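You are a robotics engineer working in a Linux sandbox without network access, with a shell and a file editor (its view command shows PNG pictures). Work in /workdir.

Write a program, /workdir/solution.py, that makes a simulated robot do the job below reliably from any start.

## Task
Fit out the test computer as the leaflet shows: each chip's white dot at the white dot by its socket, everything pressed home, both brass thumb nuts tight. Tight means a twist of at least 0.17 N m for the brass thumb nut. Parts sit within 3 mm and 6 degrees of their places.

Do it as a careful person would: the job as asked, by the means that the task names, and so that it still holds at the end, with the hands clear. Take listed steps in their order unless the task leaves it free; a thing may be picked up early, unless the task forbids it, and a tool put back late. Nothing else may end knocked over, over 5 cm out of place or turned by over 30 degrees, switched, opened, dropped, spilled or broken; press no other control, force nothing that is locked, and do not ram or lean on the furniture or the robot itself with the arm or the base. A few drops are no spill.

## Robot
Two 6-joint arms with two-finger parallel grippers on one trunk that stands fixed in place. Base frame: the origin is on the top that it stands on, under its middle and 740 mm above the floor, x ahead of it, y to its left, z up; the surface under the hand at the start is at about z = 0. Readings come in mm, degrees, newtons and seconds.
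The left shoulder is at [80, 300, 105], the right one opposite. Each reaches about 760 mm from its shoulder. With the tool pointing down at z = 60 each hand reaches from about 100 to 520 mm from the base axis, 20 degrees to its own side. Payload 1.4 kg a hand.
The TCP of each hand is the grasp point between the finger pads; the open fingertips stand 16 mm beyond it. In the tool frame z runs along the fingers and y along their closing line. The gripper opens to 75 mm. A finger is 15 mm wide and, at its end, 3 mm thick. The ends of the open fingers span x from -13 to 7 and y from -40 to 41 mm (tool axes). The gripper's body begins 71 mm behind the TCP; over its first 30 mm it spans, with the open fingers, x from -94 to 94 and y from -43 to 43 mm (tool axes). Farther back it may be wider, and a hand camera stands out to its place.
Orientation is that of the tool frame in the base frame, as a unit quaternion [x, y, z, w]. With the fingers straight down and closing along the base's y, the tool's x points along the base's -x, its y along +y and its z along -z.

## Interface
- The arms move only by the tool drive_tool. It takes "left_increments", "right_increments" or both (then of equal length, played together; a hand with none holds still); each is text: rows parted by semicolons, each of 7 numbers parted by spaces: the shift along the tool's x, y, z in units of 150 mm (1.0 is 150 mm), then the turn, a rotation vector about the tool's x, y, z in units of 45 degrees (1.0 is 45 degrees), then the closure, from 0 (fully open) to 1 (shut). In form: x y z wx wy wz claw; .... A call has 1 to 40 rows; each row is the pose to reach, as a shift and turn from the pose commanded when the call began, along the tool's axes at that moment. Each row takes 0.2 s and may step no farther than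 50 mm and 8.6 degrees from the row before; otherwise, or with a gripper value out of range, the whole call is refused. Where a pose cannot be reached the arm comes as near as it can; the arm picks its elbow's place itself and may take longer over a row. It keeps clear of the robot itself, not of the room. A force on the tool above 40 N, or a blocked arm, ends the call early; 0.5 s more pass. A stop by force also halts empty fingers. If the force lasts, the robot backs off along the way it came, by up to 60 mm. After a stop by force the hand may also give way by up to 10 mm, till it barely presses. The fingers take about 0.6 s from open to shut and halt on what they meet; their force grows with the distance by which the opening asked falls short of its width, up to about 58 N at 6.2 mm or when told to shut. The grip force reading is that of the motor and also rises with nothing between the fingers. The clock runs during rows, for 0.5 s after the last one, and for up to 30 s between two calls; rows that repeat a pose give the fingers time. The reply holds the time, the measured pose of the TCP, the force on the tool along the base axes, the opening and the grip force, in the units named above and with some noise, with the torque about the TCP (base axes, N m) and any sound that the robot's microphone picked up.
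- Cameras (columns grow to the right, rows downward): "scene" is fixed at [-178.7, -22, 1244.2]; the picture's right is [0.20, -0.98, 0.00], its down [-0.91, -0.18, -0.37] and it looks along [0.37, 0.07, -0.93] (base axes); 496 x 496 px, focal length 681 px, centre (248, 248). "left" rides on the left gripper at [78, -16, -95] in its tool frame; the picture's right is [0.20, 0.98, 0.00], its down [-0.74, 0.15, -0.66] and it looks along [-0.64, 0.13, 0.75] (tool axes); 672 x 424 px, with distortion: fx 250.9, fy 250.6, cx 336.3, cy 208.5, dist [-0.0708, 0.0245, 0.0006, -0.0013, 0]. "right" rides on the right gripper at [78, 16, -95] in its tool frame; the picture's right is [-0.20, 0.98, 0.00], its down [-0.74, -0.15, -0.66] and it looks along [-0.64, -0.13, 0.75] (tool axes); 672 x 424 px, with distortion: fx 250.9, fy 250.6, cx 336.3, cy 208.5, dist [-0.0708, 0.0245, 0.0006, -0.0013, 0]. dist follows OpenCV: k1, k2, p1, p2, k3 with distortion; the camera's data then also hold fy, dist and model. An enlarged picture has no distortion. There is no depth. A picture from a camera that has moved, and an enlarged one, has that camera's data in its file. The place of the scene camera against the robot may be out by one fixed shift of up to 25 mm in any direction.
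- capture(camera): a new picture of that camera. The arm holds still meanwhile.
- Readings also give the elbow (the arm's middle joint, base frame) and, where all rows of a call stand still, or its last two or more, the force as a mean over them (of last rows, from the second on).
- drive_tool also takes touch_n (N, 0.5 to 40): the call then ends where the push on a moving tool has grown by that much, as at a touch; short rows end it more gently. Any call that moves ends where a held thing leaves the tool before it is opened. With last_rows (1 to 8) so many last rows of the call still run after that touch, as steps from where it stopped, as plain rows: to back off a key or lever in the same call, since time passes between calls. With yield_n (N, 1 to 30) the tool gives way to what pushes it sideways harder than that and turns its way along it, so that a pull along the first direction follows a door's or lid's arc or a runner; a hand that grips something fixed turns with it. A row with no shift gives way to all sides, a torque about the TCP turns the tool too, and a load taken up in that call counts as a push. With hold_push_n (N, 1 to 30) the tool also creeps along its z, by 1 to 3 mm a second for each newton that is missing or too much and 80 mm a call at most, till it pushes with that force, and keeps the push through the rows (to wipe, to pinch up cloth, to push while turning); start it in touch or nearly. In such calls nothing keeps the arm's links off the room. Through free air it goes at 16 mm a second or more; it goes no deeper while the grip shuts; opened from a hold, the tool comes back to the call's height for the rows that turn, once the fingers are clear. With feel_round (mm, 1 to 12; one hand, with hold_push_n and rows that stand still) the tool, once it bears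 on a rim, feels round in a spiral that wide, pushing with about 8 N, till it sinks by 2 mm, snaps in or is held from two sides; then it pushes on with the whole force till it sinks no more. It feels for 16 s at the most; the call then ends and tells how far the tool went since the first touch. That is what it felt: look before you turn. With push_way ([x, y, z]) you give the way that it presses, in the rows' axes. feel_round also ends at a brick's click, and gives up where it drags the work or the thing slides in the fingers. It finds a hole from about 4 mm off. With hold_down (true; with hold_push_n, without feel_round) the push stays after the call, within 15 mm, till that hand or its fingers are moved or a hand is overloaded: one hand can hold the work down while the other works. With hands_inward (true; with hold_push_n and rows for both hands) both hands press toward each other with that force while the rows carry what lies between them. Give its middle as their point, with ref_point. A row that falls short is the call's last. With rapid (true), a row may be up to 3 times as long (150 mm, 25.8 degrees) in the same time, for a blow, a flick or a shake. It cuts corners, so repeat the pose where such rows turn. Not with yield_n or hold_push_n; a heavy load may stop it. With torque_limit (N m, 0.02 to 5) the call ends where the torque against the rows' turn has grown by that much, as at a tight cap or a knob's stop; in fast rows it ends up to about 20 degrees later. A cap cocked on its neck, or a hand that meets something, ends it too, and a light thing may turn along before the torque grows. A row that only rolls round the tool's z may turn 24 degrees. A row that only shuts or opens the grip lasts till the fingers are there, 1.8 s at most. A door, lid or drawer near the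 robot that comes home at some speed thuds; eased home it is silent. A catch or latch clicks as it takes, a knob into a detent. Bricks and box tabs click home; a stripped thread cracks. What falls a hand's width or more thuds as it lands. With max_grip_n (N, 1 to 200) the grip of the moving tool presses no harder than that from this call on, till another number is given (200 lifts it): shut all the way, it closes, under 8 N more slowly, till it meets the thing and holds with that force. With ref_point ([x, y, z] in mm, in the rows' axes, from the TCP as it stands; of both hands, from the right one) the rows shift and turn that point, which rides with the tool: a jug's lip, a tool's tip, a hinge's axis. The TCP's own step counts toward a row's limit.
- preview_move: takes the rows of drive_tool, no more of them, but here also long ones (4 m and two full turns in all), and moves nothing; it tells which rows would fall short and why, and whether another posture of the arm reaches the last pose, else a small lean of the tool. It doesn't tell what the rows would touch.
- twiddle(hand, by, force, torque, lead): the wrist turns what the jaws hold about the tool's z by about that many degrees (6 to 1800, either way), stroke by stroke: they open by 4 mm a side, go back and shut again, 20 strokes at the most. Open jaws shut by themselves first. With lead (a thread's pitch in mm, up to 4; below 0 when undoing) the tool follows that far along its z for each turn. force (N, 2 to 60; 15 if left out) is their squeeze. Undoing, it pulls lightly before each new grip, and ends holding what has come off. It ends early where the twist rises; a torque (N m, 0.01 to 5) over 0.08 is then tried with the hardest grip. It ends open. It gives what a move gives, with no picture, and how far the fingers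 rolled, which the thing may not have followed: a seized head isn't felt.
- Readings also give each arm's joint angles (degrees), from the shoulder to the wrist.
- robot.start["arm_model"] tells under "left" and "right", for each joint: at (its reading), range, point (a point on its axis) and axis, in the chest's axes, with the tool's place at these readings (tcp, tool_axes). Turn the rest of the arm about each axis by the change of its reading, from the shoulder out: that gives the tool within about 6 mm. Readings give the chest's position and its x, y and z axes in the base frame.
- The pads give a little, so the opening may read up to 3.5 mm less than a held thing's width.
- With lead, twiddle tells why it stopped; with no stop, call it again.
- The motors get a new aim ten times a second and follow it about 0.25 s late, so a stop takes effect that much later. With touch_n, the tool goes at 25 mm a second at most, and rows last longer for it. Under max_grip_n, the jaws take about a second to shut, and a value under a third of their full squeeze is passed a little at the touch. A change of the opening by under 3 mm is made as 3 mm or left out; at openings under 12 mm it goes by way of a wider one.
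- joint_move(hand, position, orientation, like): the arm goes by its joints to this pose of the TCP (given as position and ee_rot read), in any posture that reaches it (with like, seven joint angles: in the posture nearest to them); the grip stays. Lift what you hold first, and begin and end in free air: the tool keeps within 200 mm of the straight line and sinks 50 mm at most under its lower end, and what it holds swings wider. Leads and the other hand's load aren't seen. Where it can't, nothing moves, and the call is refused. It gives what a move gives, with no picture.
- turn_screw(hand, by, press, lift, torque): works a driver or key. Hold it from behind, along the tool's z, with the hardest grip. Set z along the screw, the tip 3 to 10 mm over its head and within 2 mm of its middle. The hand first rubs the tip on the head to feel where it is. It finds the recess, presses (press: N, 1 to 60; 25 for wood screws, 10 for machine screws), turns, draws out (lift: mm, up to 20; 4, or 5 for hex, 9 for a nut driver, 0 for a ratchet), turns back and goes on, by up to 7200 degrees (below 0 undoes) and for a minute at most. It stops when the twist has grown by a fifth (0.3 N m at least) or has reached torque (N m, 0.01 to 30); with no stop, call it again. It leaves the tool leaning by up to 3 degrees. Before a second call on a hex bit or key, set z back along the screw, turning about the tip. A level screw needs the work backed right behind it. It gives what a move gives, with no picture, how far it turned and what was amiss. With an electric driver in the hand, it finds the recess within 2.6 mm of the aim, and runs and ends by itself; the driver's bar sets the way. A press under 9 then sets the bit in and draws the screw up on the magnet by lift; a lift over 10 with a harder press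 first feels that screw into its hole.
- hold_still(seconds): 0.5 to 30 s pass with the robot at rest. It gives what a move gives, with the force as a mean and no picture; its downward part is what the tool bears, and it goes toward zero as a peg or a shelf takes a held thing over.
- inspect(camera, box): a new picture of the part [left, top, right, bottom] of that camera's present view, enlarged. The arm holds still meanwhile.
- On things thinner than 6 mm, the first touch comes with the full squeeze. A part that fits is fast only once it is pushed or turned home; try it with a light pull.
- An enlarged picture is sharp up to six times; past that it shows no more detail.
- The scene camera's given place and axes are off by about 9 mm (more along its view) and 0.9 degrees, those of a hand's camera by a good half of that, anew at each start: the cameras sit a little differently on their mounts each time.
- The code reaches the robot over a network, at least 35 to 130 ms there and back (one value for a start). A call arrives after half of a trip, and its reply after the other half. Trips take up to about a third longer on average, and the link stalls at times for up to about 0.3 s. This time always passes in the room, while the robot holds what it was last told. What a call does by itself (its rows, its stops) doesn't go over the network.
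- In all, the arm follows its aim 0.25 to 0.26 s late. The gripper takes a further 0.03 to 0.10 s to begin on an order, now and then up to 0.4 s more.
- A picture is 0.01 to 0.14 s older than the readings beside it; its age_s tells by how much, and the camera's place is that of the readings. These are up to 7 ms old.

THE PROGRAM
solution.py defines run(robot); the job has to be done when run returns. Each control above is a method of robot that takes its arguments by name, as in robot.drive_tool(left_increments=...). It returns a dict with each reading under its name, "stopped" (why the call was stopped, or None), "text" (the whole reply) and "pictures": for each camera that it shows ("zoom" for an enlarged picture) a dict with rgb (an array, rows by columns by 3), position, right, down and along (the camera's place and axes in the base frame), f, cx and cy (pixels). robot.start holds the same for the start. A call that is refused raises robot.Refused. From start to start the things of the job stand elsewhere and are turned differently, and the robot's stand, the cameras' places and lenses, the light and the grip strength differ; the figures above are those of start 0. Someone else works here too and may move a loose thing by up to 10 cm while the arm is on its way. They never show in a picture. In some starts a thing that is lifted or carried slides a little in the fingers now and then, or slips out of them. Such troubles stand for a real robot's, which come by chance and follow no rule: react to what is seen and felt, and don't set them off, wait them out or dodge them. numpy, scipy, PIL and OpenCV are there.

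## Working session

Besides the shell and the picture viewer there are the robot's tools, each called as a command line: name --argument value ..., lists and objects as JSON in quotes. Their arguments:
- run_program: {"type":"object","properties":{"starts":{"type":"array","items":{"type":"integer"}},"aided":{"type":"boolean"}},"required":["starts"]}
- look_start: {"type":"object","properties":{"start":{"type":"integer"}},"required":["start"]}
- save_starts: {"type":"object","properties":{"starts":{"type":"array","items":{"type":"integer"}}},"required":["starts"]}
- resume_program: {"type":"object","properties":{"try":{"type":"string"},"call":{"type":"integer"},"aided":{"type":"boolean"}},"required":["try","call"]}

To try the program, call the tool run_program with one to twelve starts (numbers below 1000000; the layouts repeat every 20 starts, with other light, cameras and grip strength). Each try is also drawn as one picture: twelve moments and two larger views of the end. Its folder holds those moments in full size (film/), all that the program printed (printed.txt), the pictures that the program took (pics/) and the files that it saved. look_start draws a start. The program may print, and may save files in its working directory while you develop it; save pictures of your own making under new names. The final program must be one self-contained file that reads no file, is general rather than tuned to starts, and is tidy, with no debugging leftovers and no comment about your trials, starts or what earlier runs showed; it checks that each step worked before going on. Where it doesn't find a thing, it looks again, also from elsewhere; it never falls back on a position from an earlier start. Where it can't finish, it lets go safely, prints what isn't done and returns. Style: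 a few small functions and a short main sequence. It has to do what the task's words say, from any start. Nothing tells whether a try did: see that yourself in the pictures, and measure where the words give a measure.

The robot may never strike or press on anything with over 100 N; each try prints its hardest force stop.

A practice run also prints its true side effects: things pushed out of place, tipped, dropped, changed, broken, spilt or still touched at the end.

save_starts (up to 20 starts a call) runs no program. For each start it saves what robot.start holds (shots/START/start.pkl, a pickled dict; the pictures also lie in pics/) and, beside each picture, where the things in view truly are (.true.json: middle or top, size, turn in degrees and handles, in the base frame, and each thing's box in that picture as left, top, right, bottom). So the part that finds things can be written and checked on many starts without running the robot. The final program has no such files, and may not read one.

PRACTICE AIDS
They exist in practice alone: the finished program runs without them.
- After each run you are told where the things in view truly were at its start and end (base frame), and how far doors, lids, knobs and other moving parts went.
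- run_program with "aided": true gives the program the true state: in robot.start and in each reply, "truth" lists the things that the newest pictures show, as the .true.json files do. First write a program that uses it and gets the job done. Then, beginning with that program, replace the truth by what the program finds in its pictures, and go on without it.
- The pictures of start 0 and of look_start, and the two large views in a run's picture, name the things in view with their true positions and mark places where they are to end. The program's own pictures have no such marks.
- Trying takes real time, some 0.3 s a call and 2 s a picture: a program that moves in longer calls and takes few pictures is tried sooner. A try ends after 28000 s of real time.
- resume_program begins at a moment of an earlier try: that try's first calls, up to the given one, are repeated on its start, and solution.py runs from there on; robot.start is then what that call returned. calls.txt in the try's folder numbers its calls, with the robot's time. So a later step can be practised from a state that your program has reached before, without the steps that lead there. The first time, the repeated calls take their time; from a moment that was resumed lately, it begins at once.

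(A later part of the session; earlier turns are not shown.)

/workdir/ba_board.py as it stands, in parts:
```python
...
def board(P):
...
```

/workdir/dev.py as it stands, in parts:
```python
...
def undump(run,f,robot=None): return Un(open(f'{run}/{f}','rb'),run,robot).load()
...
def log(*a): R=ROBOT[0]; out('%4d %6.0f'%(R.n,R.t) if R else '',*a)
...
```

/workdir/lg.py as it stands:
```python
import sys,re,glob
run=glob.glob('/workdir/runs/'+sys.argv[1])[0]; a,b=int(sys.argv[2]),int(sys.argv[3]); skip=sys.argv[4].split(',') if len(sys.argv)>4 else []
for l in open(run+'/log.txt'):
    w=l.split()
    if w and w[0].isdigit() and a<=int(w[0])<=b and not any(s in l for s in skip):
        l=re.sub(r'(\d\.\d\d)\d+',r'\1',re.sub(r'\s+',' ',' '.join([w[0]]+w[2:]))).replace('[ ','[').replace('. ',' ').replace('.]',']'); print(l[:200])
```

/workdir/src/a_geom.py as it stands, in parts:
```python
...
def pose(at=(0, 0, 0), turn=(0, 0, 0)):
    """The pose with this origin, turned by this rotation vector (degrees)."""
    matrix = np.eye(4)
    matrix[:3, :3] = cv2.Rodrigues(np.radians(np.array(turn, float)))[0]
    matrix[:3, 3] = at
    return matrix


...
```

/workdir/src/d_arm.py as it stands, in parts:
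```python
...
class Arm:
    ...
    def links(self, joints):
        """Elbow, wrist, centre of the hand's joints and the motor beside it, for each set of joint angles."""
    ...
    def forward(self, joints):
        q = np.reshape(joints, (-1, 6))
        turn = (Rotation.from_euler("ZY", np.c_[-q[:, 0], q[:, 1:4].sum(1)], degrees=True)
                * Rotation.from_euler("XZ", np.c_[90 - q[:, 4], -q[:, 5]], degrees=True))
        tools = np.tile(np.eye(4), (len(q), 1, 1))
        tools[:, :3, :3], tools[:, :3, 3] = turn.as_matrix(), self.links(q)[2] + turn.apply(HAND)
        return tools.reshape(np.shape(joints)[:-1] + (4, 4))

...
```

run_program --starts '[20,21,22,23,24,25,26,28]' --aided true

```text
start 20: the program ran to its end; ended at 2347 s after 1108 calls; force stops 0; side effects: none; picture: runs/062_start20/film.png
truly, at the start (base frame, mm): card clamp bar middle [471.0, 128.0, 4.0], turned -160.0 degrees; processor chip middle [260.0, 240.0, 16.0], turned -68.0 degrees; video chip middle [328.0, 312.0, 16.0], turned 112.0 degrees; test rom chip middle [232.0, 308.0, 16.0], turned 112.0 degrees; test rom chip middle [276.0, 319.0, 16.0], turned -68.0 degrees; clock chip middle [338.0, 227.0, 9.0], turned 161.0 degrees; heat sink middle [466.0, 234.0, 6.0], turned -108.0 degrees; blade fuse middle [135.0, 266.0, 3.0], turned -176.0 degrees; blade fuse middle [367.0, 178.0, 3.0], turned -164.0 degrees; memory module middle [184.0, -258.0, 20.0], turned -79.0 degrees; memory module middle [211.0, -252.0, 20.0], turned -79.0 degrees; memory module middle [239.0, -247.0, 20.0], turned -79.0 degrees; memory module middle [266.0, -242.0, 20.0], turned -79.0 degrees; blue plug-in card middle [335.0, -229.0, 41.0], turned -79.0 degrees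; yellow plug-in card middle [368.0, -222.0, 41.0], turned -79.0 degrees; red plug-in card middle [301.0, -235.0, 41.0], turned -79.0 degrees
truly, at the end (base frame, mm): card clamp bar middle [363.0, 85.0, 90.0], turned -91.0 degrees; processor chip middle [278.0, 119.0, 20.0], turned -90.0 degrees; video chip middle [278.0, 47.0, 20.0], turned -90.0 degrees; test rom chip middle [277.0, -66.0, 20.0], turned -90.0 degrees; test rom chip middle [277.0, -15.0, 20.0], turned -90.0 degrees; clock chip middle [238.0, 123.0, 23.0], turned -90.0 degrees; heat sink middle [279.0, 44.0, 31.0], turned -90.0 degrees; blade fuse middle [239.0, 15.0, 27.0], turned -90.0 degrees; blade fuse middle [240.0, 57.0, 27.0], turned 90.0 degrees; memory module middle [328.0, -38.0, 29.0], turned -90.0 degrees; memory module middle [352.0, -38.0, 29.0], turned -90.0 degrees; memory module middle [376.0, -38.0, 29.0], turned -90.0 degrees; memory module middle [400.0, -38.0, 29.0], turned -90.0 degrees; blue plug-in card middle [335.0, 85.0, 52.0], turned -90.0 degrees; yellow plug-in card middle [361.0, 85.0, 52.0], turned -90.0 degrees; red plug-in card middle [387.0, 85.0, 52.0], turned -90.0 degrees
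steps done 18
calls 1108 robot s 2347 real 1542 (in calls 1143) cpu 235

start 21: the program ran to its end; ended at 2025 s after 1009 calls; force stops 0; side effects: none; picture: runs/062_start21/film.png
truly, at the start (base frame, mm): card clamp bar middle [478.0, 422.0, 4.0], turned 16.0 degrees; processor chip middle [226.0, 520.0, 16.0], turned -89.0 degrees; video chip middle [315.0, 562.0, 16.0], turned 91.0 degrees; test rom chip middle [225.0, 594.0, 16.0], turned 91.0 degrees; test rom chip middle [270.0, 588.0, 16.0], turned -89.0 degrees; clock chip middle [271.0, 520.0, 18.0], turned -89.0 degrees; heat sink middle [453.0, 664.0, 6.0], turned -21.0 degrees; blade fuse middle [290.0, 693.0, 3.0], turned 10.0 degrees; blade fuse middle [359.0, 486.0, 6.0], turned 92.0 degrees; memory module middle [157.0, 103.0, 20.0], turned -97.0 degrees; memory module middle [185.0, 100.0, 20.0], turned -97.0 degrees; memory module middle [212.0, 97.0, 20.0], turned -97.0 degrees; memory module middle [240.0, 94.0, 20.0], turned -97.0 degrees; blue plug-in card middle [309.0, 86.0, 41.0], turned -97.0 degrees; yellow plug-in card middle [343.0, 82.0, 41.0], turned -97.0 degrees; red plug-in card middle [276.0, 90.0, 41.0], turned -97.0 degrees
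truly, at the end (base frame, mm): card clamp bar middle [362.0, 386.0, 90.0], turned -90.0 degrees; processor chip middle [277.0, 418.0, 20.0], turned -90.0 degrees; video chip middle [277.0, 346.0, 20.0], turned -90.0 degrees; test rom chip middle [277.0, 284.0, 20.0], turned -90.0 degrees; test rom chip middle [277.0, 233.0, 20.0], turned -91.0 degrees; clock chip middle [237.0, 422.0, 23.0], turned -90.0 degrees; heat sink middle [277.0, 346.0, 29.0], turned -90.0 degrees; blade fuse middle [239.0, 356.0, 27.0], turned -90.0 degrees; blade fuse middle [239.0, 314.0, 27.0], turned -90.0 degrees; memory module middle [352.0, 262.0, 29.0], turned -90.0 degrees; memory module middle [376.0, 262.0, 29.0], turned -90.0 degrees; memory module middle [400.0, 262.0, 29.0], turned -90.0 degrees; memory module middle [328.0, 262.0, 29.0], turned -90.0 degrees; blue plug-in card middle [334.0, 385.0, 52.0], turned -90.0 degrees; yellow plug-in card middle [360.0, 385.0, 52.0], turned -90.0 degrees; red plug-in card middle [386.0, 385.0, 52.0], turned -90.0 degrees
steps done 18
calls 1009 robot s 2025 real 1313 (in calls 994) cpu 170

start 22: the program ran to its end; ended at 1560 s after 723 calls; force stops 0; side effects: none; picture: runs/062_start22/film.png
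truly, at the start (base frame, mm): card clamp bar middle [479.0, 227.0, 4.0], turned -16.0 degrees; processor chip middle [255.0, 386.0, 16.0], turned -83.0 degrees; video chip middle [340.0, 438.0, 16.0], turned 97.0 degrees; test rom chip middle [246.0, 459.0, 16.0], turned 97.0 degrees; test rom chip middle [292.0, 458.0, 16.0], turned -83.0 degrees; clock chip middle [300.0, 390.0, 18.0], turned -83.0 degrees; heat sink middle [81.0, 447.0, 6.0], turned 29.0 degrees; blade fuse middle [146.0, 128.0, 3.0], turned 146.0 degrees; blade fuse middle [358.0, 357.0, 3.0], turned 45.0 degrees; memory module middle [158.0, -41.0, 20.0], turned -96.0 degrees; memory module middle [186.0, -44.0, 20.0], turned -96.0 degrees; memory module middle [214.0, -47.0, 20.0], turned -96.0 degrees; memory module middle [242.0, -50.0, 20.0], turned -96.0 degrees; blue plug-in card middle [311.0, -57.0, 41.0], turned -96.0 degrees; yellow plug-in card middle [345.0, -61.0, 41.0], turned -96.0 degrees; red plug-in card middle [277.0, -54.0, 41.0], turned -96.0 degrees
truly, at the end (base frame, mm): card clamp bar middle [479.0, 227.0, 4.0], turned -16.0 degrees; processor chip middle [277.0, 268.0, 20.0], turned -90.0 degrees; video chip middle [277.0, 196.0, 20.0], turned -90.0 degrees; test rom chip middle [277.0, 134.0, 20.0], turned -90.0 degrees; test rom chip middle [277.0, 83.0, 20.0], turned -90.0 degrees; clock chip middle [237.0, 272.0, 23.0], turned -90.0 degrees; heat sink middle [81.0, 447.0, 6.0], turned 29.0 degrees; blade fuse middle [239.0, 206.0, 26.0], turned 90.0 degrees; blade fuse middle [248.0, 158.0, 24.0], turned 84.0 degrees; memory module middle [158.0, -41.0, 20.0], turned -96.0 degrees; memory module middle [186.0, -44.0, 20.0], turned -96.0 degrees; memory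 module middle [214.0, -47.0, 20.0], turned -96.0 degrees; memory module middle [242.0, -50.0, 20.0], turned -96.0 degrees; blue plug-in card middle [311.0, -57.0, 41.0], turned -96.0 degrees; yellow plug-in card middle [345.0, -61.0, 41.0], turned -96.0 degrees; red plug-in card middle [277.0, -54.0, 41.0], turned -96.0 degrees
stopped the fuse can't be fitted (no fuse is in sight)
steps done 6
calls 723 robot s 1560 real 949 (in calls 545) cpu 237

start 23: the program ran to its end; ended at 2097 s after 1003 calls; force stops 1, the hardest at 40 N; side effects: none; picture: runs/062_start23/film.png
truly, at the start (base frame, mm): card clamp bar middle [488.0, 53.0, 4.0], turned 132.0 degrees; processor chip middle [203.0, 541.0, 16.0], turned -102.0 degrees; video chip middle [299.0, 563.0, 16.0], turned 78.0 degrees; test rom chip middle [217.0, 614.0, 16.0], turned 78.0 degrees; test rom chip middle [260.0, 598.0, 16.0], turned -102.0 degrees; clock chip middle [246.0, 531.0, 18.0], turned -102.0 degrees; heat sink middle [456.0, 429.0, 6.0], turned -64.0 degrees; blade fuse middle [165.0, 352.0, 3.0], turned -64.0 degrees; blade fuse middle [437.0, 571.0, 3.0], turned -161.0 degrees; memory module middle [164.0, 63.0, 20.0], turned -83.0 degrees; memory module middle [191.0, 67.0, 20.0], turned -83.0 degrees; memory module middle [219.0, 70.0, 20.0], turned -83.0 degrees; memory module middle [247.0, 74.0, 20.0], turned -83.0 degrees; blue plug-in card middle [316.0, 83.0, 41.0], turned -83.0 degrees; yellow plug-in card middle [350.0, 87.0, 41.0], turned -83.0 degrees; red plug-in card middle [282.0, 79.0, 41.0], turned -83.0 degrees
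truly, at the end (base frame, mm): card clamp bar middle [360.0, 386.0, 90.0], turned 90.0 degrees; processor chip middle [277.0, 418.0, 20.0], turned -90.0 degrees; video chip middle [277.0, 346.0, 20.0], turned -90.0 degrees; test rom chip middle [277.0, 233.0, 20.0], turned -90.0 degrees; test rom chip middle [277.0, 284.0, 20.0], turned -90.0 degrees; clock chip middle [237.0, 422.0, 23.0], turned -90.0 degrees; heat sink middle [277.0, 346.0, 29.0], turned 90.0 degrees; blade fuse middle [239.0, 314.0, 27.0], turned -90.0 degrees; blade fuse middle [239.0, 356.0, 27.0], turned -90.0 degrees; memory module middle [400.0, 262.0, 29.0], turned -90.0 degrees; memory module middle [376.0, 262.0, 29.0], turned -90.0 degrees; memory module middle [352.0, 262.0, 29.0], turned -90.0 degrees; memory module middle [328.0, 262.0, 29.0], turned -90.0 degrees; blue plug-in card middle [334.0, 385.0, 52.0], turned -90.0 degrees; yellow plug-in card middle [360.0, 385.0, 52.0], turned -90.0 degrees; red plug-in card middle [386.0, 385.0, 52.0], turned -90.0 degrees
steps done 18
calls 1003 robot s 2097 real 1372 (in calls 1051) cpu 176

start 24: the program ran to its end; ended at 1231 s after 567 calls; force stops 0; side effects: none; picture: runs/062_start24/film.png
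truly, at the start (base frame, mm): card clamp bar middle [463.0, 92.0, 4.0], turned 8.0 degrees; processor chip middle [235.0, 256.0, 16.0], turned -101.0 degrees; video chip middle [331.0, 280.0, 16.0], turned 79.0 degrees; test rom chip middle [249.0, 329.0, 16.0], turned 79.0 degrees; test rom chip middle [292.0, 314.0, 16.0], turned -101.0 degrees; clock chip middle [279.0, 247.0, 18.0], turned -101.0 degrees; heat sink middle [532.0, 330.0, 6.0], turned -73.0 degrees; blade fuse middle [467.0, 247.0, 3.0], turned 121.0 degrees; blade fuse middle [155.0, 254.0, 3.0], turned -51.0 degrees; memory module middle [189.0, -211.0, 20.0], turned -85.0 degrees; memory module middle [217.0, -209.0, 20.0], turned -85.0 degrees; memory module middle [245.0, -207.0, 20.0], turned -85.0 degrees; memory module middle [273.0, -204.0, 20.0], turned -85.0 degrees; blue plug-in card middle [342.0, -199.0, 41.0], turned -85.0 degrees; yellow plug-in card middle [376.0, -196.0, 41.0], turned -85.0 degrees; red plug-in card middle [308.0, -201.0, 41.0], turned -85.0 degrees
truly, at the end (base frame, mm): card clamp bar middle [463.0, 92.0, 4.0], turned 8.0 degrees; processor chip middle [277.0, 118.0, 20.0], turned -90.0 degrees; video chip middle [277.0, 46.0, 20.0], turned -90.0 degrees; test rom chip middle [277.0, -60.0, 22.0], turned 90.0 degrees; test rom chip middle [277.0, -16.0, 20.0], turned -90.0 degrees; clock chip middle [280.0, 247.0, 18.0], turned -101.0 degrees; heat sink middle [532.0, 330.0, 6.0], turned -73.0 degrees; blade fuse middle [467.0, 247.0, 3.0], turned 121.0 degrees; blade fuse middle [155.0, 254.0, 3.0], turned -51.0 degrees; memory module middle [189.0, -211.0, 20.0], turned -85.0 degrees; memory module middle [217.0, -209.0, 20.0], turned -85.0 degrees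; memory module middle [245.0, -207.0, 20.0], turned -85.0 degrees; memory module middle [273.0, -204.0, 20.0], turned -85.0 degrees; blue plug-in card middle [342.0, -199.0, 41.0], turned -85.0 degrees; yellow plug-in card middle [376.0, -196.0, 41.0], turned -85.0 degrees; red plug-in card middle [308.0, -201.0, 41.0], turned -85.0 degrees
stopped the ROM can't be fitted (no ROM is in sight)
steps done 3
calls 567 robot s 1231 real 860 (in calls 443) cpu 249

start 25: the program ran to its end; ended at 2613 s after 1278 calls; force stops 0; side effects: none; picture: runs/062_start25/film.png
truly, at the start (base frame, mm): card clamp bar middle [464.0, 65.0, 4.0], turned -12.0 degrees; processor chip middle [233.0, 273.0, 16.0], turned -97.0 degrees; video chip middle [328.0, 302.0, 16.0], turned 83.0 degrees; test rom chip middle [243.0, 346.0, 16.0], turned 83.0 degrees; test rom chip middle [287.0, 334.0, 16.0], turned -97.0 degrees; clock chip middle [278.0, 266.0, 18.0], turned -97.0 degrees; heat sink middle [487.0, 285.0, 6.0], turned -128.0 degrees; blade fuse middle [489.0, 213.0, 3.0], turned 84.0 degrees; blade fuse middle [86.0, 84.0, 3.0], turned 151.0 degrees; memory module middle [269.0, -258.0, 20.0], turned -74.0 degrees; memory module middle [295.0, -251.0, 20.0], turned -74.0 degrees; memory module middle [322.0, -243.0, 20.0], turned -74.0 degrees; memory module middle [349.0, -235.0, 20.0], turned -74.0 degrees; blue plug-in card middle [416.0, -216.0, 41.0], turned -74.0 degrees; yellow plug-in card middle [449.0, -206.0, 41.0], turned -74.0 degrees; red plug-in card middle [384.0, -225.0, 41.0], turned -74.0 degrees
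truly, at the end (base frame, mm): card clamp bar middle [361.0, 84.0, 90.0], turned 90.0 degrees; processor chip middle [277.0, 118.0, 20.0], turned -90.0 degrees; video chip middle [277.0, 46.0, 20.0], turned -90.0 degrees; test rom chip middle [277.0, -67.0, 20.0], turned -90.0 degrees; test rom chip middle [277.0, -16.0, 20.0], turned -90.0 degrees; clock chip middle [237.0, 122.0, 23.0], turned -90.0 degrees; heat sink middle [277.0, 46.0, 29.0], turned 90.0 degrees; blade fuse middle [239.0, 14.0, 27.0], turned 90.0 degrees; blade fuse middle [239.0, 56.0, 27.0], turned -90.0 degrees; memory module middle [328.0, -38.0, 29.0], turned -90.0 degrees; memory module middle [352.0, -38.0, 29.0], turned -90.0 degrees; memory module middle [400.0, -38.0, 29.0], turned -90.0 degrees; memory module middle [376.0, -38.0, 29.0], turned -90.0 degrees; blue plug-in card middle [334.0, 85.0, 52.0], turned -90.0 degrees; yellow plug-in card middle [360.0, 85.0, 52.0], turned -90.0 degrees; red plug-in card middle [386.0, 85.0, 52.0], turned -90.0 degrees
steps done 18
calls 1278 robot s 2613 real 1653 (in calls 1290) cpu 214

start 26: the program ran to its end; ended at 2206 s after 1056 calls; force stops 0; side effects: none; picture: runs/062_start26/film.png
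truly, at the start (base frame, mm): card clamp bar middle [451.0, 63.0, 4.0], turned 2.0 degrees; processor chip middle [203.0, 226.0, 16.0], turned -93.0 degrees; video chip middle [295.0, 262.0, 16.0], turned 87.0 degrees; test rom chip middle [207.0, 300.0, 16.0], turned 87.0 degrees; test rom chip middle [251.0, 290.0, 16.0], turned -93.0 degrees; clock chip middle [248.0, 222.0, 18.0], turned -93.0 degrees; heat sink middle [459.0, 330.0, 6.0], turned 49.0 degrees; blade fuse middle [147.0, 27.0, 3.0], turned 143.0 degrees; blade fuse middle [151.0, 112.0, 3.0], turned 65.0 degrees; memory module middle [146.0, -208.0, 20.0], turned -89.0 degrees; memory module middle [174.0, -208.0, 20.0], turned -89.0 degrees; memory module middle [202.0, -208.0, 20.0], turned -89.0 degrees; memory module middle [230.0, -208.0, 20.0], turned -89.0 degrees; blue plug-in card middle [300.0, -207.0, 41.0], turned -89.0 degrees; yellow plug-in card middle [334.0, -207.0, 41.0], turned -89.0 degrees; red plug-in card middle [266.0, -207.0, 41.0], turned -89.0 degrees
truly, at the end (base frame, mm): card clamp bar middle [361.0, 86.0, 90.0], turned 90.0 degrees; processor chip middle [277.0, 118.0, 20.0], turned -90.0 degrees; video chip middle [277.0, 46.0, 20.0], turned -90.0 degrees; test rom chip middle [277.0, -67.0, 20.0], turned -89.0 degrees; test rom chip middle [277.0, -16.0, 20.0], turned -90.0 degrees; clock chip middle [237.0, 122.0, 23.0], turned -90.0 degrees; heat sink middle [277.0, 46.0, 29.0], turned -90.0 degrees; blade fuse middle [239.0, 14.0, 27.0], turned -90.0 degrees; blade fuse middle [239.0, 56.0, 27.0], turned 90.0 degrees; memory module middle [328.0, -38.0, 29.0], turned -90.0 degrees; memory module middle [352.0, -37.0, 29.0], turned -90.0 degrees;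 memory module middle [376.0, -38.0, 29.0], turned -90.0 degrees; memory module middle [400.0, -38.0, 29.0], turned -90.0 degrees; blue plug-in card middle [334.0, 85.0, 52.0], turned -90.0 degrees; yellow plug-in card middle [360.0, 85.0, 52.0], turned -90.0 degrees; red plug-in card middle [386.0, 85.0, 52.0], turned -90.0 degrees
steps done 18
calls 1056 robot s 2206 real 1382 (in calls 1077) cpu 168

start 28: the program ran to its end; ended at 724 s after 363 calls; force stops 0; side effects: none; picture: runs/062_start28/film.png
truly, at the start (base frame, mm): card clamp bar middle [472.0, 277.0, 4.0], turned 11.0 degrees; processor chip middle [240.0, 422.0, 16.0], turned -90.0 degrees; video chip middle [330.0, 463.0, 16.0], turned 90.0 degrees; test rom chip middle [240.0, 496.0, 16.0], turned 90.0 degrees; test rom chip middle [285.0, 489.0, 16.0], turned -90.0 degrees; clock chip middle [305.0, 407.0, 12.0], turned 106.0 degrees; heat sink middle [463.0, 471.0, 6.0], turned -91.0 degrees; blade fuse middle [328.0, 574.0, 3.0], turned -137.0 degrees; blade fuse middle [273.0, 568.0, 3.0], turned 95.0 degrees; memory module middle [218.0, -53.0, 20.0], turned -76.0 degrees; memory module middle [245.0, -46.0, 20.0], turned -76.0 degrees; memory module middle [272.0, -40.0, 20.0], turned -76.0 degrees; memory module middle [300.0, -33.0, 20.0], turned -76.0 degrees; blue plug-in card middle [367.0, -17.0, 41.0], turned -76.0 degrees; yellow plug-in card middle [400.0, -9.0, 41.0], turned -76.0 degrees; red plug-in card middle [334.0, -25.0, 41.0], turned -76.0 degrees
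truly, at the end (base frame, mm): card clamp bar middle [472.0, 277.0, 4.0], turned 11.0 degrees; processor chip middle [132.0, 160.0, 20.0], turned -56.0 degrees; video chip middle [172.0, 100.0, 20.0], turned -55.0 degrees; test rom chip middle [207.0, 49.0, 20.0], turned -56.0 degrees; test rom chip middle [235.0, 7.0, 20.0], turned -56.0 degrees; clock chip middle [96.0, 141.0, 23.0], turned -56.0 degrees; heat sink middle [463.0, 471.0, 6.0], turned -91.0 degrees; blade fuse middle [171.0, 168.0, 17.0], turned 175.0 degrees; blade fuse middle [273.0, 568.0, 3.0], turned 95.0 degrees; memory module middle [233.0, -108.0, 20.0], turned -62.0 degrees; memory module middle [257.0, -94.0, 20.0], turned -62.0 degrees; memory module middle [282.0, -81.0, 20.0], turned -62.0 degrees; memory module middle [307.0, -68.0, 20.0], turned -62.0 degrees; blue plug-in card middle [368.0, -35.0, 41.0], turned -62.0 degrees; yellow plug-in card middle [398.0, -19.0, 41.0], turned -62.0 degrees; red plug-in card middle [338.0, -51.0, 41.0], turned -62.0 degrees
stopped the fuse can't be fitted (the arm was stopped on its way)
steps done 5
calls 363 robot s 724 real 500 (in calls 278) cpu 101
```

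```bash
cd /workdir; python summ.py '062_*' | grep -v "#[0-7] [a-zA-Z]* [LR] t-\?[0-9]*\( SLID\|\.\)* \(s-\?0.[0-9]([0-9.]*) \?\)*$" | sed 's/(0\.[5-9][0-9])//g; s/(1\.00)//g; s/\( look\)\{4,\}/ look+/g' | cut -c1-330
```

```text
== 062_start20
252 #4 clock L(relay) t-10 L t-0... s0.2 s0.0
302 #5 fuse L t-38 stood-22 SLID. SLID.. SLID p20=1.8/6.3 s0.5 s-0.2
347 #6 fuse L(DRAG) t0 look look R(relay) t-38 <None@372> !!@372 Trouble('the hand met something') L(DRAG) t0 look look L t-38 stood-3 SLID.. p20=-2.2/5.6 s0.1 s0.5
431 #7 heat L t-0.... s4.2 s1.7 s1.8 s1.7 s2.5
486 #8 memor R t-0 H(-1.0,-1.9,0.1).. p22=1.7/4.8 s0.9 s0.6(0.40) s0.7
522 #9 memor R t-0 H(-1.0,-1.5,-0.8)... p22=2.1/4.6 s0.0 s0.2
558 #10 memor R t-0 H(-0.8,-1.1,-0.2)... p22=2.4/4.9 s-0.0 s0.4
595 #11 memor R t-0 H(-1.4,-0.8,-0.4)... p22=2.6/5.0 s-0.0 s0.3
630 #12 red R t-30 H(-1.3,0.4,-0.7)..... p26=0.8/6.2 s0.5 s0.3
678 #13 yello R t-30 H(-2.1,2.9,-0.6)... p26=1.5/7.0 s0.2 s0.2
718 #14 blue R t-20 H(-0.7,-0.2,-0.4)...... p26=2.3/6.5 s0.7(0.40) s0.2
766 #15 clamp L t-10.. p3.0=0.9/-0.0 s0.5 s0.2
790 #16 thumb L t-30... p-4=6.8 stroke-120.0..37.5 s0.8 s-0.5 s-0.4 T0.01 T-0.04 T-0.00 T0.04 T-0.00 T-0.01 T-0.02 T-0.02 T-0.02 T-0.02 s-0.5 s-0.4 s-0.4 s-0.5 s-0.4 s-1.1 s0.1 s-0.3 s-0.6 s-0.2 s-0.4 T-0.03 T0.01 T0.07 T0.07 T0.24 T0.08 T0.08 T0.11 T0.07 T0.14 s-0.6 T0.28 s-0.0 T0.11 T0.15 T0.21 T0.42 <None@945>
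946 #17 thumb R t-30.... p-4=5.8 stroke-127.5..15.0 s0.1 s-0.4 s-0.4 s-0.4 s-0.4 s-0.3 s-0.5 s-0.3 s-0.5 s-0.4 s-0.3 s-0.3 s-0.5 s-0.3 T-0.07 T-0.01 T-0.04 T-0.01 T-0.05 T-0.09 T-0.01 T-0.03 T0.01 s-0.4 T-0.02 T0.00 T-0.01 T-0.02 T0.03 T0.05 T0.10 T0.33 s-0.2 T0.14 T0.34
== 062_start21
266 #5 fuse L t-38 SLID stood-13... p20=-1.4/5.3 s0.2 s0.1 L t-0 H(0.1,0.0,-0.1)... p20=0.5/5.3 s-0.6 s0.0
346 #6 fuse L(DRAG) t22 look look L(relay) t-30 L t-38 SLID stood-14.. p20=-1.4/5.4 s0.4 s0.1
421 #7 heat L(relay) t-30 L t-0.. s0.4 s-0.1
467 #8 memor L t-0 H(0.6,-0.7,0.1)... p22=1.0/4.5 s0.5 s0.4
504 #9 memor L t-0 H(0.6,-0.4,-0.1)... p22=1.2/4.3 s-0.1 s0.3
543 #10 memor L t-0 H(-0.4,-0.1,-0.5).... p22=0.5/4.9 s0.3 s0.4
583 #11 memor L t-0 H(0.2,-0.6,-0.1)... p22=1.4/4.3 s0.4 s0.4
621 #12 red L t-0 H(-0.4,-0.4,-0.1).. p26=1.3/5.7 s-0.1 s0.3
654 #13 yello L t-0 H(-0.3,0.0,-0.2)...... p26=1.6/5.9 s0.2 s-0.0
702 #14 blue L t-0 H(-0.3,0.2,-0.2)..... p26=1.0/6.0 s-0.3 s0.0
748 #15 clamp L t-0.... p3.0=0.6/-0.1 s2.5 s1.2 s0.8
785 #16 thumb L t-10.... p-4=7.1 stroke-150.0..75.0 s0.6 s-0.5 s-0.7 s-0.6 s-0.6 s-0.7 s-0.5 s-0.8 s-0.7 s-0.7 T-0.02 T0.07 T0.01 T0.06 T0.19 T0.35 s-0.1 T0.27
899 #17 thumb L t-0... p-4=5.8 stroke-195.0..52.5 s0.2 s-0.5 s-0.7 s-0.7 s-0.7 s-0.8 s-0.4 s-0.6 s-0.8 T-0.00 T-0.04 T-0.03 T0.00 T-0.03 T-0.03 T0.03 T-0.06 T-0.01 T0.05 T0.15 T0.29 s-0.4 T0.23 T0.22 T0.29
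== 062_start22
270 #5 fuse L t24 !!@279 Lost('the fuse is not where it was') look+ L t27 SLID stood-21 SLID.. SLID p20=0.5/5.4 s0.3 s0.0
337 #6 fuse L t-10 stood-11 SLID. SLID.. p20=3.1/3.0.. p24=3.4/-0.0.. SLID p24=2.1/-0.3 s1.0(0.08) s2.3(0.07) s2.6(0.04) s0.0(0.00) s0.0(0.00) s-0.7(0.08) !!@417 Lost('the fuse is not where it was') look+ NOROUTE@465 look !!@467 Trouble('no fuse is in sight') look+ NOROUTE@516 !!@516 Trouble('no fuse is in sight') look+ !!@568 T
== 062_start23
105 #0 proce L t-0.. <stopped in row 6 (left hand): @123> s-0.1 s-0.2
269 #5 fuse L t-10 stood-14.. p20=-1.6/5.8 s0.2 s-0.0 L t-0 H(-1.1,-0.6,-0.7)... p20=0.4/4.9 s-1.0 s0.0 s-0.3
351 #6 fuse L(relay) t24 L t-38 SLID stood-13.. p20=-0.3/5.2 s0.6 s-0.1
439 #8 memor L t-0 H(-1.5,-1.4,-0.5).... p22=1.4/4.5 s0.2 s0.5
482 #9 memor L t-0 H(-1.8,-0.5,-0.6)....... p22=1.7/4.2 s0.7 s0.4(0.44)
528 #10 memor L t-0 H(-1.6,-1.1,-0.3)....... p22=1.0/5.0 s0.8 s0.5
573 #11 memor L t-0 H(-1.2,-1.1,-0.2)....... !!@612 Trouble("the memory module can't be lined up") H(-0.0,-0.0,-0.1)... p22=1.4/5.0 s0.5 s0.3
636 #12 red L t-0 H(-1.7,-0.5,-0.5)....... p26=1.2/6.0 s-0.6 s-0.1
679 #13 yello L t-0 H(-1.1,-0.6,-0.1).... p26=1.7/6.0 s-0.1 s-0.1
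721 #14 blue L t-0 H(-0.6,-0.3,-0.0)... p26=1.3/6.3 s-0.6 s-0.2
755 #15 clamp L t-20.. p3.0=1.2/0.1 s1.6 s0.9
780 #16 thumb L t-10... p-4=7.0 stroke-150.0..75.0 s0.7 s-0.6 s-0.8 s-0.6 s-0.6 s-0.6 s-0.6 s-0.5 s-0.6 s-0.2 <stopped in row 22 (left hand):@869> s-0.6 T0.24 s-0.2 T0.28
888 #17 thumb L t-0... p-4=7.7 stroke-202.5..30.0 s0.2 s-0.6 s-0.7 s-0.7 s-0.5 s-0.7 s-0.6 s-0.6 s-0.7 T0.00 T0.05 T0.02 T-0.01 T0.00 T-0.01 T0.01 T-0.01 T0.00 T-0.02 T-0.02 T0.02 T0.07 T0.04 T0.05 s-0.7 T0.09 T0.27 s0.1 T0.33
== 062_start24
92 #0 proce L t20... s0.0(0.00) <stopped in row 12 (left hand):@123> <stopped in row 5 (left hand): @124> s-0.1 s-0.2
198 #3 ROM L t-0... s2.5 s2.3(0.35) s2.3(0.32) s2.3(0.36) s1.9(0.36) s2.3(0.38) !!@242 Lost('the ROM is not where it was') look+ !!@296 Trouble('no ROM is in sight') look+ !!@353 Trouble('no ROM is in sight') look+ !!@409 Trouble('no ROM is in sight') look+ NOROUTE@422 look+ NOROUTE@459 !!@459 Trouble('no ROM is in sight') look 
== 062_start25
98 #0 proce L t20. SLID. s-0.2 <stopped in row 13 (left hand):@131> s0.1
284 #5 fuse L t-38 stood19 SLID.... p20=5.5/-0.2... p24=5.2/-0.0.. p24=5.4/-0.2.. p24=5.2/-0.3.... p24=-1.3/6.4 s0.2 s-0.0
388 #6 fuse L t-30 stood-31 SLID.. p20=5.2/0.3.. p24=5.3/-0.1.. p24=5.0/0.2... p24=5.0/0.3.. p24=5.0/0.1.. p24=5.2/0.3 !!@484 Trouble('the fuse does not go in') look look look L t-20 stood-4.. p20=-0.6/5.8 s0.3 s0.2
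584 #8 memor R t-0 H(-1.1,-1.8,-0.2)... p22=2.0/4.7 s0.2 s0.4
621 #9 memor R t-0 H(-0.8,-1.6,-0.8)... p22=1.9/4.9 s0.1 s0.1
656 #10 memor R t-0 H(-1.7,-1.5,-0.4)... p22=2.2/5.0 s0.3 s0.3
691 #11 memor R t-0 H(-0.8,-0.3,-0.5)..... p22=1.3/4.9 s0.6 s0.5
733 #12 red R t-30 H(-4.5,7.1,-6.3).... p26=1.5/7.0 s1.3 s0.4
775 #13 yello R t-30 H(-1.8,7.0,-0.8)....... p26=3.2/7.2 s1.1 s0.3
830 #14 blue R t-20 H(-0.3,-0.1,-0.0)..... p26=2.5/6.5 s3.3(0.47) s0.1 s0.0
873 #15 clamp L t-20... SLID p3.0=1.4/-0.1 s0.5 s0.4
908 #16 thumb R t-38... p-4=14.1.. p-4=19.3.. p-4=14.2.. p-4=7.0 stroke-97.5..15.0 s0.9 s-0.1 s-0.4 T-0.00 T0.10 T0.04 T0.06 T0.07 T0.01 T0.06 s-0.3 s-0.4 s-0.3 s-0.3 s-0.2 s-0.4 s-0.3 s-0.4 s-0.3 s-0.2 s-0.2 s-0.4 s-0.4 s-0.2 s-0.4 s-0.3 s-0.2 s0.0 s0.0 T0.11 T0.20 T0.45 s-0.0 T0.27
1123 #17 thumb R t-30... p-4=6.5 stroke-127.5..22.5 s0.6 s-0.3 s-0.5 T-0.02 T0.04 T-0.02 T-0.01 T-0.01 T0.00 T0.00 T0.01 T0.04 T-0.02 s-0.5 s-0.3 s-0.5 s-0.5 s-0.3 s-0.4 s-0.4 s-0.4 s-0.5 s-0.4 s-0.4 s-0.3 T0.22 T0.30 s-0.1 T0.12 T0.33
== 062_start26
99 #0 proce L t24.. s0.0(0.00) <stopped in row 13 (left hand):@127> s0.1 s0.0
131 #1 video L t-0.... s1.1 s0.3
248 #4 clock L t-0 SLID.. s1.8 s0.4 s0.1
283 #5 fuse R t-30 stood-13. SLID... p20=-0.7/5.6 s-0.3 s-0.4
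333 #6 fuse L t-30 SLID stood-3.. p20=-0.4/5.3 s0.0 s0.2
409 #8 memor R t-0 H(-1.4,-1.0,-0.2).. p22=1.4/4.6 s0.1 s0.4
443 #9 memor R t-0 H(-0.5,-1.1,0.1).... p22=1.3/5.0 s0.1 s0.0
487 #10 memor R t-0 H(-1.5,1.1,0.2)... p22=1.2/5.2 s0.3 s0.4
522 #11 memor R t15 H(-0.8,-0.2,-0.3)..... p22=1.0/4.6 s0.3 s0.3
567 #12 red R t-30 H(-1.2,0.5,-0.6)... p26=0.4/7.0 s-0.2 s0.1
606 #13 yello R t-30 H(-2.9,3.3,0.6)...... p26=1.9/7.0 s0.6 s-0.0
659 #14 blue R t-20 H(1.5,-1.0,0.7)... p26=1.2/6.4 s0.1(0.37) s0.4 s-0.1
700 #15 clamp L t-10.... p3.0=0.4/0.5 s0.8 s0.1
735 #16 thumb L t-38... p-4=7.1 stroke-120.0..37.5 s0.4 s-0.4 s-0.3 T0.06 T0.08 T0.06 T0.03 T0.08 T0.09 T0.11 T0.04 T0.03 T0.04 s-0.4 s-0.7 s-0.5 s-0.4 s-0.3 s-0.5 s-0.3 s-0.6 s-0.5 s-0.4 T0.02 T0.04 T0.05 T0.11 T0.00 T-0.03 T0.04 T0.08 T0.02 T0.04 s-0.3 T0.06 T0.05 T0.08 T0.13 T0.29 s-0.1 T0.27
880 #17 thumb R t-30... p-4=14.7.. p-4=15.0... p-4=16.0.. p-4=7.0 stroke-127.5..22.5 s0.4 s-0.5 s-0.4 s-0.4 s-0.4 s-0.4 s-0.5 s-0.4 s-0.4 s-0.5 s-0.4 s-0.5 s-0.3 s-0.4 T-0.01 T0.00 T-0.03 T0.03 T-0.01 T0.01 T0.04 T0.00 T0.02 T0.09 s-0.3 T0.41 s-0.0 T0.30
== 062_start28
231 #4 clock L t10 !!@240 Trouble('the fingers do not get round the clock chip') L t10 !!@250 Trouble('the fingers do not get round the clock chip') L(DRAG) t-2 look look L t-10.. s0.1 s-0.0
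300 #5 fuse L(relay) t-38 L t10 <stopped in row 4 (left hand): @341> stood-1 !!@348 Trouble('the arm was stopped on its way') !!@350 Trouble('the arm was stopped on its way') !!@352 Trouble('the arm was stopped on its way') !!@354 Trouble('the arm was stopped on its way') !!@356 Trouble('the arm was stopped on its way') !!@358 T
```

```bash
cd /workdir && python lg.py 062_start28 322 352 | cut -c1-260; grep -h REPLY runs/062_start2[3456]/log.txt | cut -c1-330
```

```text
322 fit#210 sight fuse 0.79 n=118 [3 0.3 0.2 0.1 0 -0.6] 1.1s
324 fit#211 sight fuse 0.85 n=120 [-0.1 -0.2 0.8 0.1 0 -0.1] 0.3s
327 fit#212 sight fuse 0.86 n=150 [0.5 -0.1 -0.1 0.1 0.1 0.1] 0.1s
328 gripped [0.68 0 -2.01 0 -0.42 -0 ] 17.8
329 held [-1 -1 -1] tilt 91 est 1 w 17.8 F [-0.2 0.2 -0.7]
330 held [-15 4 2] tilt 80 est 10 w 17.8 F [-0.8 1 1.2]
331 fit#213 sight BOARD 0.91 n=660 [-0.6 -0.9 -0.6 0 -0.1 -0.1] 0.2s
331 fit#214 see_held fuse 0.87 n=71 [-1.6 -0.8 -1 -0 0 0.2] 0.0s
331 fit#215 see_held fuse 0.96 n=71 [-1.8 -1.2 -0.4 0 -0.1 0.2] 0.0s
332 held [-15 5 2] tilt 80 est 10 w 17.8 F [0.6 0.1 0.2]
333 held [-18 -2 10] tilt 80 est 0 w 18.5 F [0.8 -0.8 1.3]
334 held [-17 -1 9] tilt 79 est 1 w 18.5 F [2.4 1.8 -0.3]
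334 wipe 9 [-15.7 0.98 -21.29] [2.4 1.8 -0.3] 5.8 18.5 [([320.0, 296.0, 57.0], [52.0, 61.0], 150.0, 79)]
335 held [-17 -1 9] tilt 78 est 2 w 18.5 F [1.8 2.8 -0.7]
335 wipe 12 [-15.51 0.8 -20.28] [1.8 2.8 -0.7] 6.1 18.5 [([320.0, 296.0, 58.0], [53.0, 62.0], 150.0, 78)]
336 held [-16 -1 9] tilt 77 est 2 w 18.5 F [1.5 2.8 -0.9]
336 wipe 15 [-15.19 1.28 -18.07] [1.5 2.8 -0.9] 6.4 18.5 [([321.0, 296.0, 60.0], [55.0, 64.0], 150.0, 77)]
337 held [-16 -1 9] tilt 76 est 3 w 18.5 F [1.1 4 -0.9]
337 wipe 18 [-15.13 1.77 -15.88] [1.1 4 -0.9] 6.5 18.5 [([321.0, 295.0, 62.0], [57.0, 67.0], 150.0, 76)]
338 held [-16 -1 9] tilt 73 est 4 w 18.5 F [1.1 3.6 -2.7]
338 wipe 21 [-14.99 2.08 -13.7 ] [1.1 3.6 -2.7] 6.4 18.5 [([322.0, 295.0, 64.0], [58.0, 69.0], 150.0, 73)]
339 held [-16 -1 8] tilt 69 est 4 w 18.5 F [0.9 3.2 -2.7]
339 wipe 24 [-14.46 2.59 -10.38] [0.9 3.2 -2.7] 6.4 18.5 [([322.0, 294.0, 66.0], [61.0, 72.0], 150.0, 69)]
340 held [-16 0 7] tilt 61 est 5 w 18.5 F [2.3 4 -2 ]
340 wipe 27 [-13.48 3.23 -7.85] [2.3 4 -2 ] 4.6 18.5 [([322.0, 294.0, 68.0], [62.0, 75.0], 150.0, 61)]
341 REPLY drive_tool {} | stopped in row 4 (left hand): the held thing left the tool; the commanded pose is now the measured one | left joints allow a turn about the tool's z of: [190.0, -60.0]
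341 wipe 30 [9.93 -1.04 -1.05] [-0.4 -0.8 2.2] 41.9 9.8 []
342 wipe 33 [12.07 -0.85 -0.51] [-1 1.8 -0.8] 31.4 9.8 []
343 wipe 36 [12.02 -0.64 -0.54] [4.2 2.3 -0.1] 31.0 9.8 []
346 fit#216 sight BOARD 0.91 n=616 [-0.9 -0.5 0.4 -0.1 0.2 0.1] 0.4s
346 fit#217 stand_up FUSE 0.17 n=25 [1.7 -1.1 -1.3 -0.2 -0.2 0 ] 0.4s
346 stood -0.78 [-10.87 -2.44 1.38 0.31 0.79 0 ] 0.16 []
348 TROUBLE Trouble('the arm was stopped on its way')
350 TROUBLE Trouble('the arm was stopped on its way')
352 TROUBLE Trouble('the arm was stopped on its way')
 123    230   REPLY drive_tool {} | stopped in row 6 (left hand): the force on the tool passed its limit at 40 N (the readings are from after the stop); the commanded pose is now the measured one | left joints allow a turn about the tool's z of: [180.0, -60.0] / stops so far: 1, the hardest at 40 N
 869   1722   REPLY drive_tool {} | stopped in row 22 (left hand): the held thing left the tool; the commanded pose is now the measured one | left joints allow a turn about the tool's z of: [80.0, -160.0] / stops so far: 1, the hardest at 40 N
 123    254   REPLY drive_tool {} | stopped in row 12 (left hand): the arm was blocked (forearm on something outside); the commanded pose is now the measured one | left joints allow a turn about the tool's z of: [220.0, -30.0] / the left forearm leant on something, up to 21 N / stops so far: 1
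 124    255   REPLY drive_tool {} | stopped in row 5 (left hand): the arm was blocked (forearm on something outside); the commanded pose is now the measured one | left joints allow a turn about the tool's z of: [200.0, -60.0] / the left forearm leant on something, up to 24 N / stops so far: 2
  20     39   REPLY drive_tool {} | stopped in row 12 (left hand): the arm was blocked (forearm on something outside); the commanded pose is now the measured one | left joints allow a turn about the tool's z of: [140.0, -130.0] / the left forearm leant on something, up to 33 N / stops so far: 1
 131    277   REPLY drive_tool {} | stopped in row 13 (left hand): the arm was blocked (forearm on something outside); the commanded pose is now the measured one | left joints allow a turn about the tool's z of: [200.0, -60.0] / the left forearm leant on something, up to 67 N / hardest press of base, trunk or arm so far: 67 N / 
 127    256   REPLY drive_tool {} | stopped in row 13 (left hand): the arm was blocked (forearm on something outside); the commanded pose is now the measured one | left joints allow a turn about the tool's z of: [200.0, -60.0] / the left forearm leant on something, up to 25 N / stops so far: 1
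```

View /workdir/runs/062_start28/film.png

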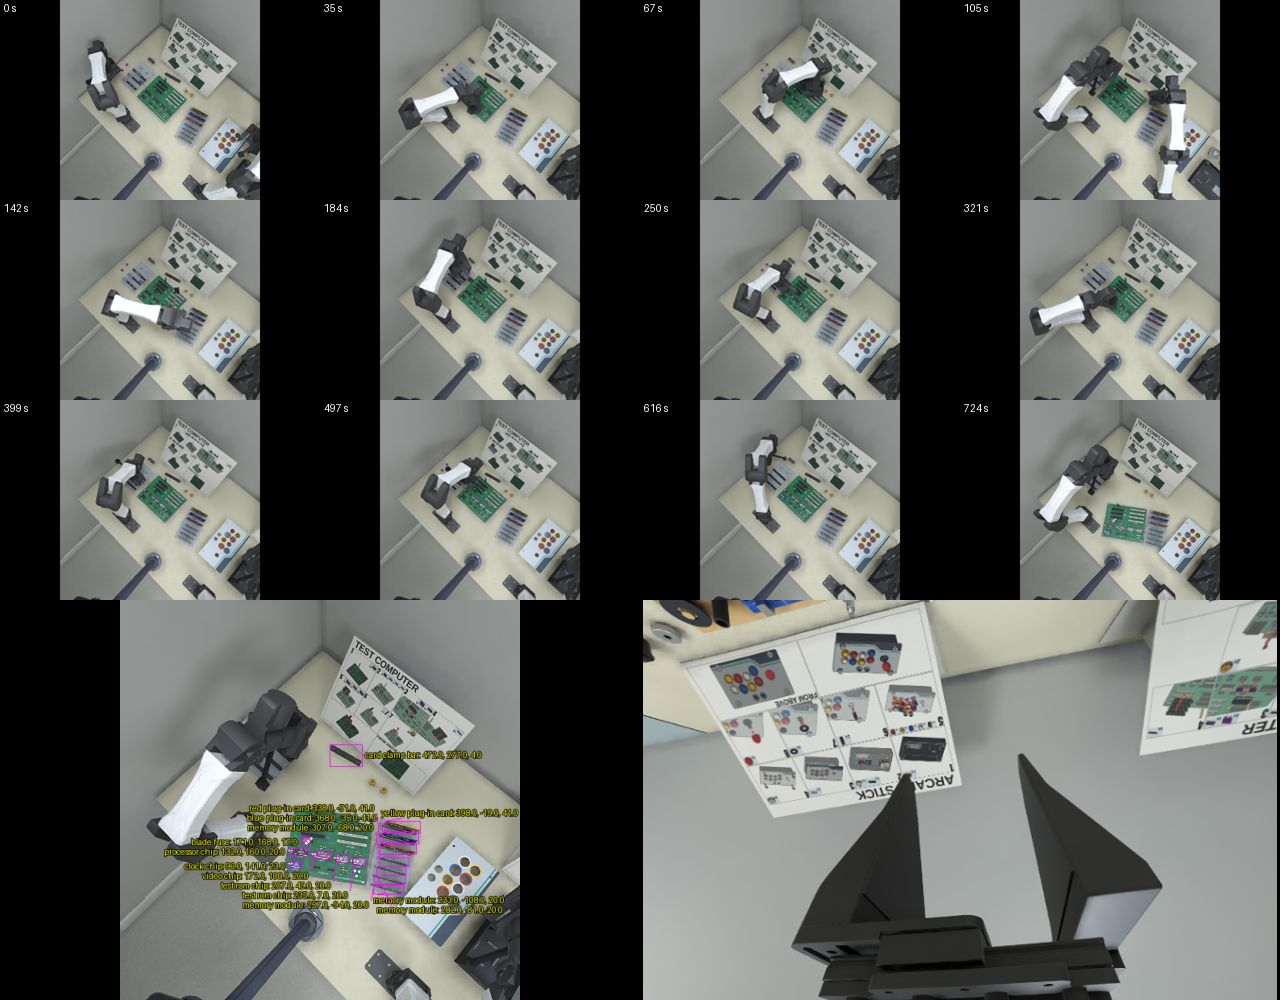

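```bash
cd /workdir && cat > t58.py <<'E'
from dev import *
import re
for s,ns in ((24,(122,123,124)),(25,(19,20,131)),(26,(127,))):
    run=f'/workdir/runs/062_start{s}'; D=undump(run,'drives.pkl'); cell=undump(run,'cell.pkl'); a=cell.arms[0]
    for d in D:
        if d['n'] in ns: q=d['joints']+d['offsets']; print(s,d['n'],q.round(0),'links',a.links(q).round(0).tolist(),'tool',a.forward(q)[:3,3].round(0),d['force'])
    print(cell.board.pose[:3,3].round(0))
O={}
for run in glob.glob('runs/062_*'):
    for l in open(run+'/log.txt'):
        w=l.split()
        if len(w)>3 and w[2]=='MOVE': k=w[3]
        if len(w)>3 and w[2]=='gripped': O.setdefault(k,[]).append([float(x) for x in re.findall(r'-?\d+\.\d*',l.split('gripped')[1])[:3]])
for k,v in O.items(): v=np.array(v); print(k,len(v),v.mean(0).round(1),v.std(0).round(1),v[:,2].min(),v[:,2].max())
E
python t58.py; grep -h "blocked" runs/0[3-6]*/log.txt | cut -c1-20,30-140 | head -20
```

```text
24 123 [ 59. -29. 130.  58. 108.  84.] links [[4.0, 394.0, 335.0], [133.0, 178.0, 349.0], [147.0, 155.0, 280.0], [178.0, 103.0, 304.0]] tool [184. 109. 119.] [ 1.  -1.2  1. ]
24 124 [ 50. -31. 132.  57.  98.  61.] links [[-15.0, 390.0, 330.0], [146.0, 196.0, 342.0], [164.0, 174.0, 274.0], [202.0, 128.0, 299.0]] tool [181. 131. 109.] [ 1.1  0.1 -0.3]
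[314.  27.   0.]
25 20 [ 35. -33. 128.  62.  90.   6.] links [[-40.0, 370.0, 328.0], [165.0, 227.0, 364.0], [188.0, 211.0, 296.0], [237.0, 176.0, 320.0]] tool [204. 195. 125.] [ 0.5 -1.2  0.1]
25 131 [ 38. -32. 132.  55.  90.  57.] links [[-35.0, 374.0, 329.0], [163.0, 219.0, 347.0], [188.0, 199.0, 280.0], [234.0, 163.0, 308.0]] tool [204. 138. 120.] [ 3.4  4.4 -1.8]
[322.  21.   0.]
26 127 [ 40. -33. 132.  54.  89.  56.] links [[-34.0, 380.0, 327.0], [158.0, 217.0, 345.0], [183.0, 196.0, 279.0], [227.0, 158.0, 308.0]] tool [197. 131. 120.] [ 1.9 -0.6  0.1]
[319.  24.   0.]
processor 8 [0.  0.  0.7] [0.7 0.  0.6] 0.22 2.08
video 8 [-0.1  0.   0.6] [0.4 0.  0.6] -0.21 1.43
ROM 16 [0.2 0.  0.5] [0.9 0.  0.7] -0.89 1.65
clock 8 [-0.7  0.  -0. ] [0.9 0.  1.1] -1.54 1.67
fuse 20 [-0.5  0.  -1. ] [1.3 0.  1.4] -4.59 2.01
heat 6 [0.4 0.  1. ] [0.8 0.  1.1] -0.15 2.9
memory 20 [0.1 0.  0.6] [0.5 0.  0.6] -0.34 1.98
red 5 [0.1 0.  0.3] [0.6 0.  0.7] -0.66 1.38
yellow 5 [0.3 0.  0.8] [0.4 0.  0.6] -0.13 1.66
blue 5 [-0.1  0.   0.4] [0.8 0.  1.2] -0.49 2.66
clamp 5 [-0.1  0.   0.4] [0.4 0.  0.6] -0.68 0.96
thumb 10 [0.3 0.  0.9] [1.1 0.  0.9] -0.86 2.28
  99    207   REPLY l {} | stopped in row 5 (left hand): the arm was blocked; the commanded pose is now the measured one | left joi
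 100    208   REPLY l {} | stopped in row 3 (left hand): the arm was blocked; the commanded pose is now the measured one | left joi
 682   1364   REPLY l {} | stopped in row 40 (right hand): the arm was blocked; the commanded pose is now the measured one | right 
 801   1595   REPLY l {} | stopped in row 40 (right hand): the arm was blocked; the commanded pose is now the measured one | right 
 874   1745   REPLY l {} | stopped in row 40 (right hand): the arm was blocked; the commanded pose is now the measured one | right 
 889   1781   REPLY l {} | stopped in row 40 (right hand): the arm was blocked; the commanded pose is now the measured one | right 
 905   1820   REPLY l {} | stopped in row 40 (right hand): the arm was blocked; the commanded pose is now the measured one | right 
 929   1872   REPLY l {} | stopped in row 40 (right hand): the arm was blocked; the commanded pose is now the measured one | right 
 956   1929   REPLY l {} | stopped in row 40 (right hand): the arm was blocked; the commanded pose is now the measured one | right 
 974   1971   REPLY l {} | stopped in row 40 (right hand): the arm was blocked; the commanded pose is now the measured one | right 
 998   2022   REPLY l {} | stopped in row 40 (right hand): the arm was blocked; the commanded pose is now the measured one | right 
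1020   2072   REPLY l {} | stopped in row 40 (right hand): the arm was blocked; the commanded pose is now the measured one | right 
1039   2114   REPLY l {} | stopped in row 1 (right hand): the arm was blocked; the commanded pose is now the measured one | right j
1103   2254   REPLY l {} | stopped in row 3 (right hand): the arm was blocked; the commanded pose is now the measured one | right j
 672   1291   REPLY l {} | stopped in row 6 (right hand): the arm was blocked; the commanded pose is now the measured one | right j
 706   1362   REPLY l {} | stopped in row 1 (right hand): the arm was blocked; the commanded pose is now the measured one | right j
 723   1403   REPLY l {} | stopped in row 6 (right hand): the arm was blocked; the commanded pose is now the measured one | right j
 747   1456   REPLY l {} | stopped in row 1 (right hand): the arm was blocked; the commanded pose is now the measured one | right j
 779   1524   REPLY l {} | stopped in row 1 (right hand): the arm was blocked; the commanded pose is now the measured one | right j
 799   1571   REPLY l {} | stopped in row 6 (right hand): the arm was blocked; the commanded pose is now the measured one | right j
```

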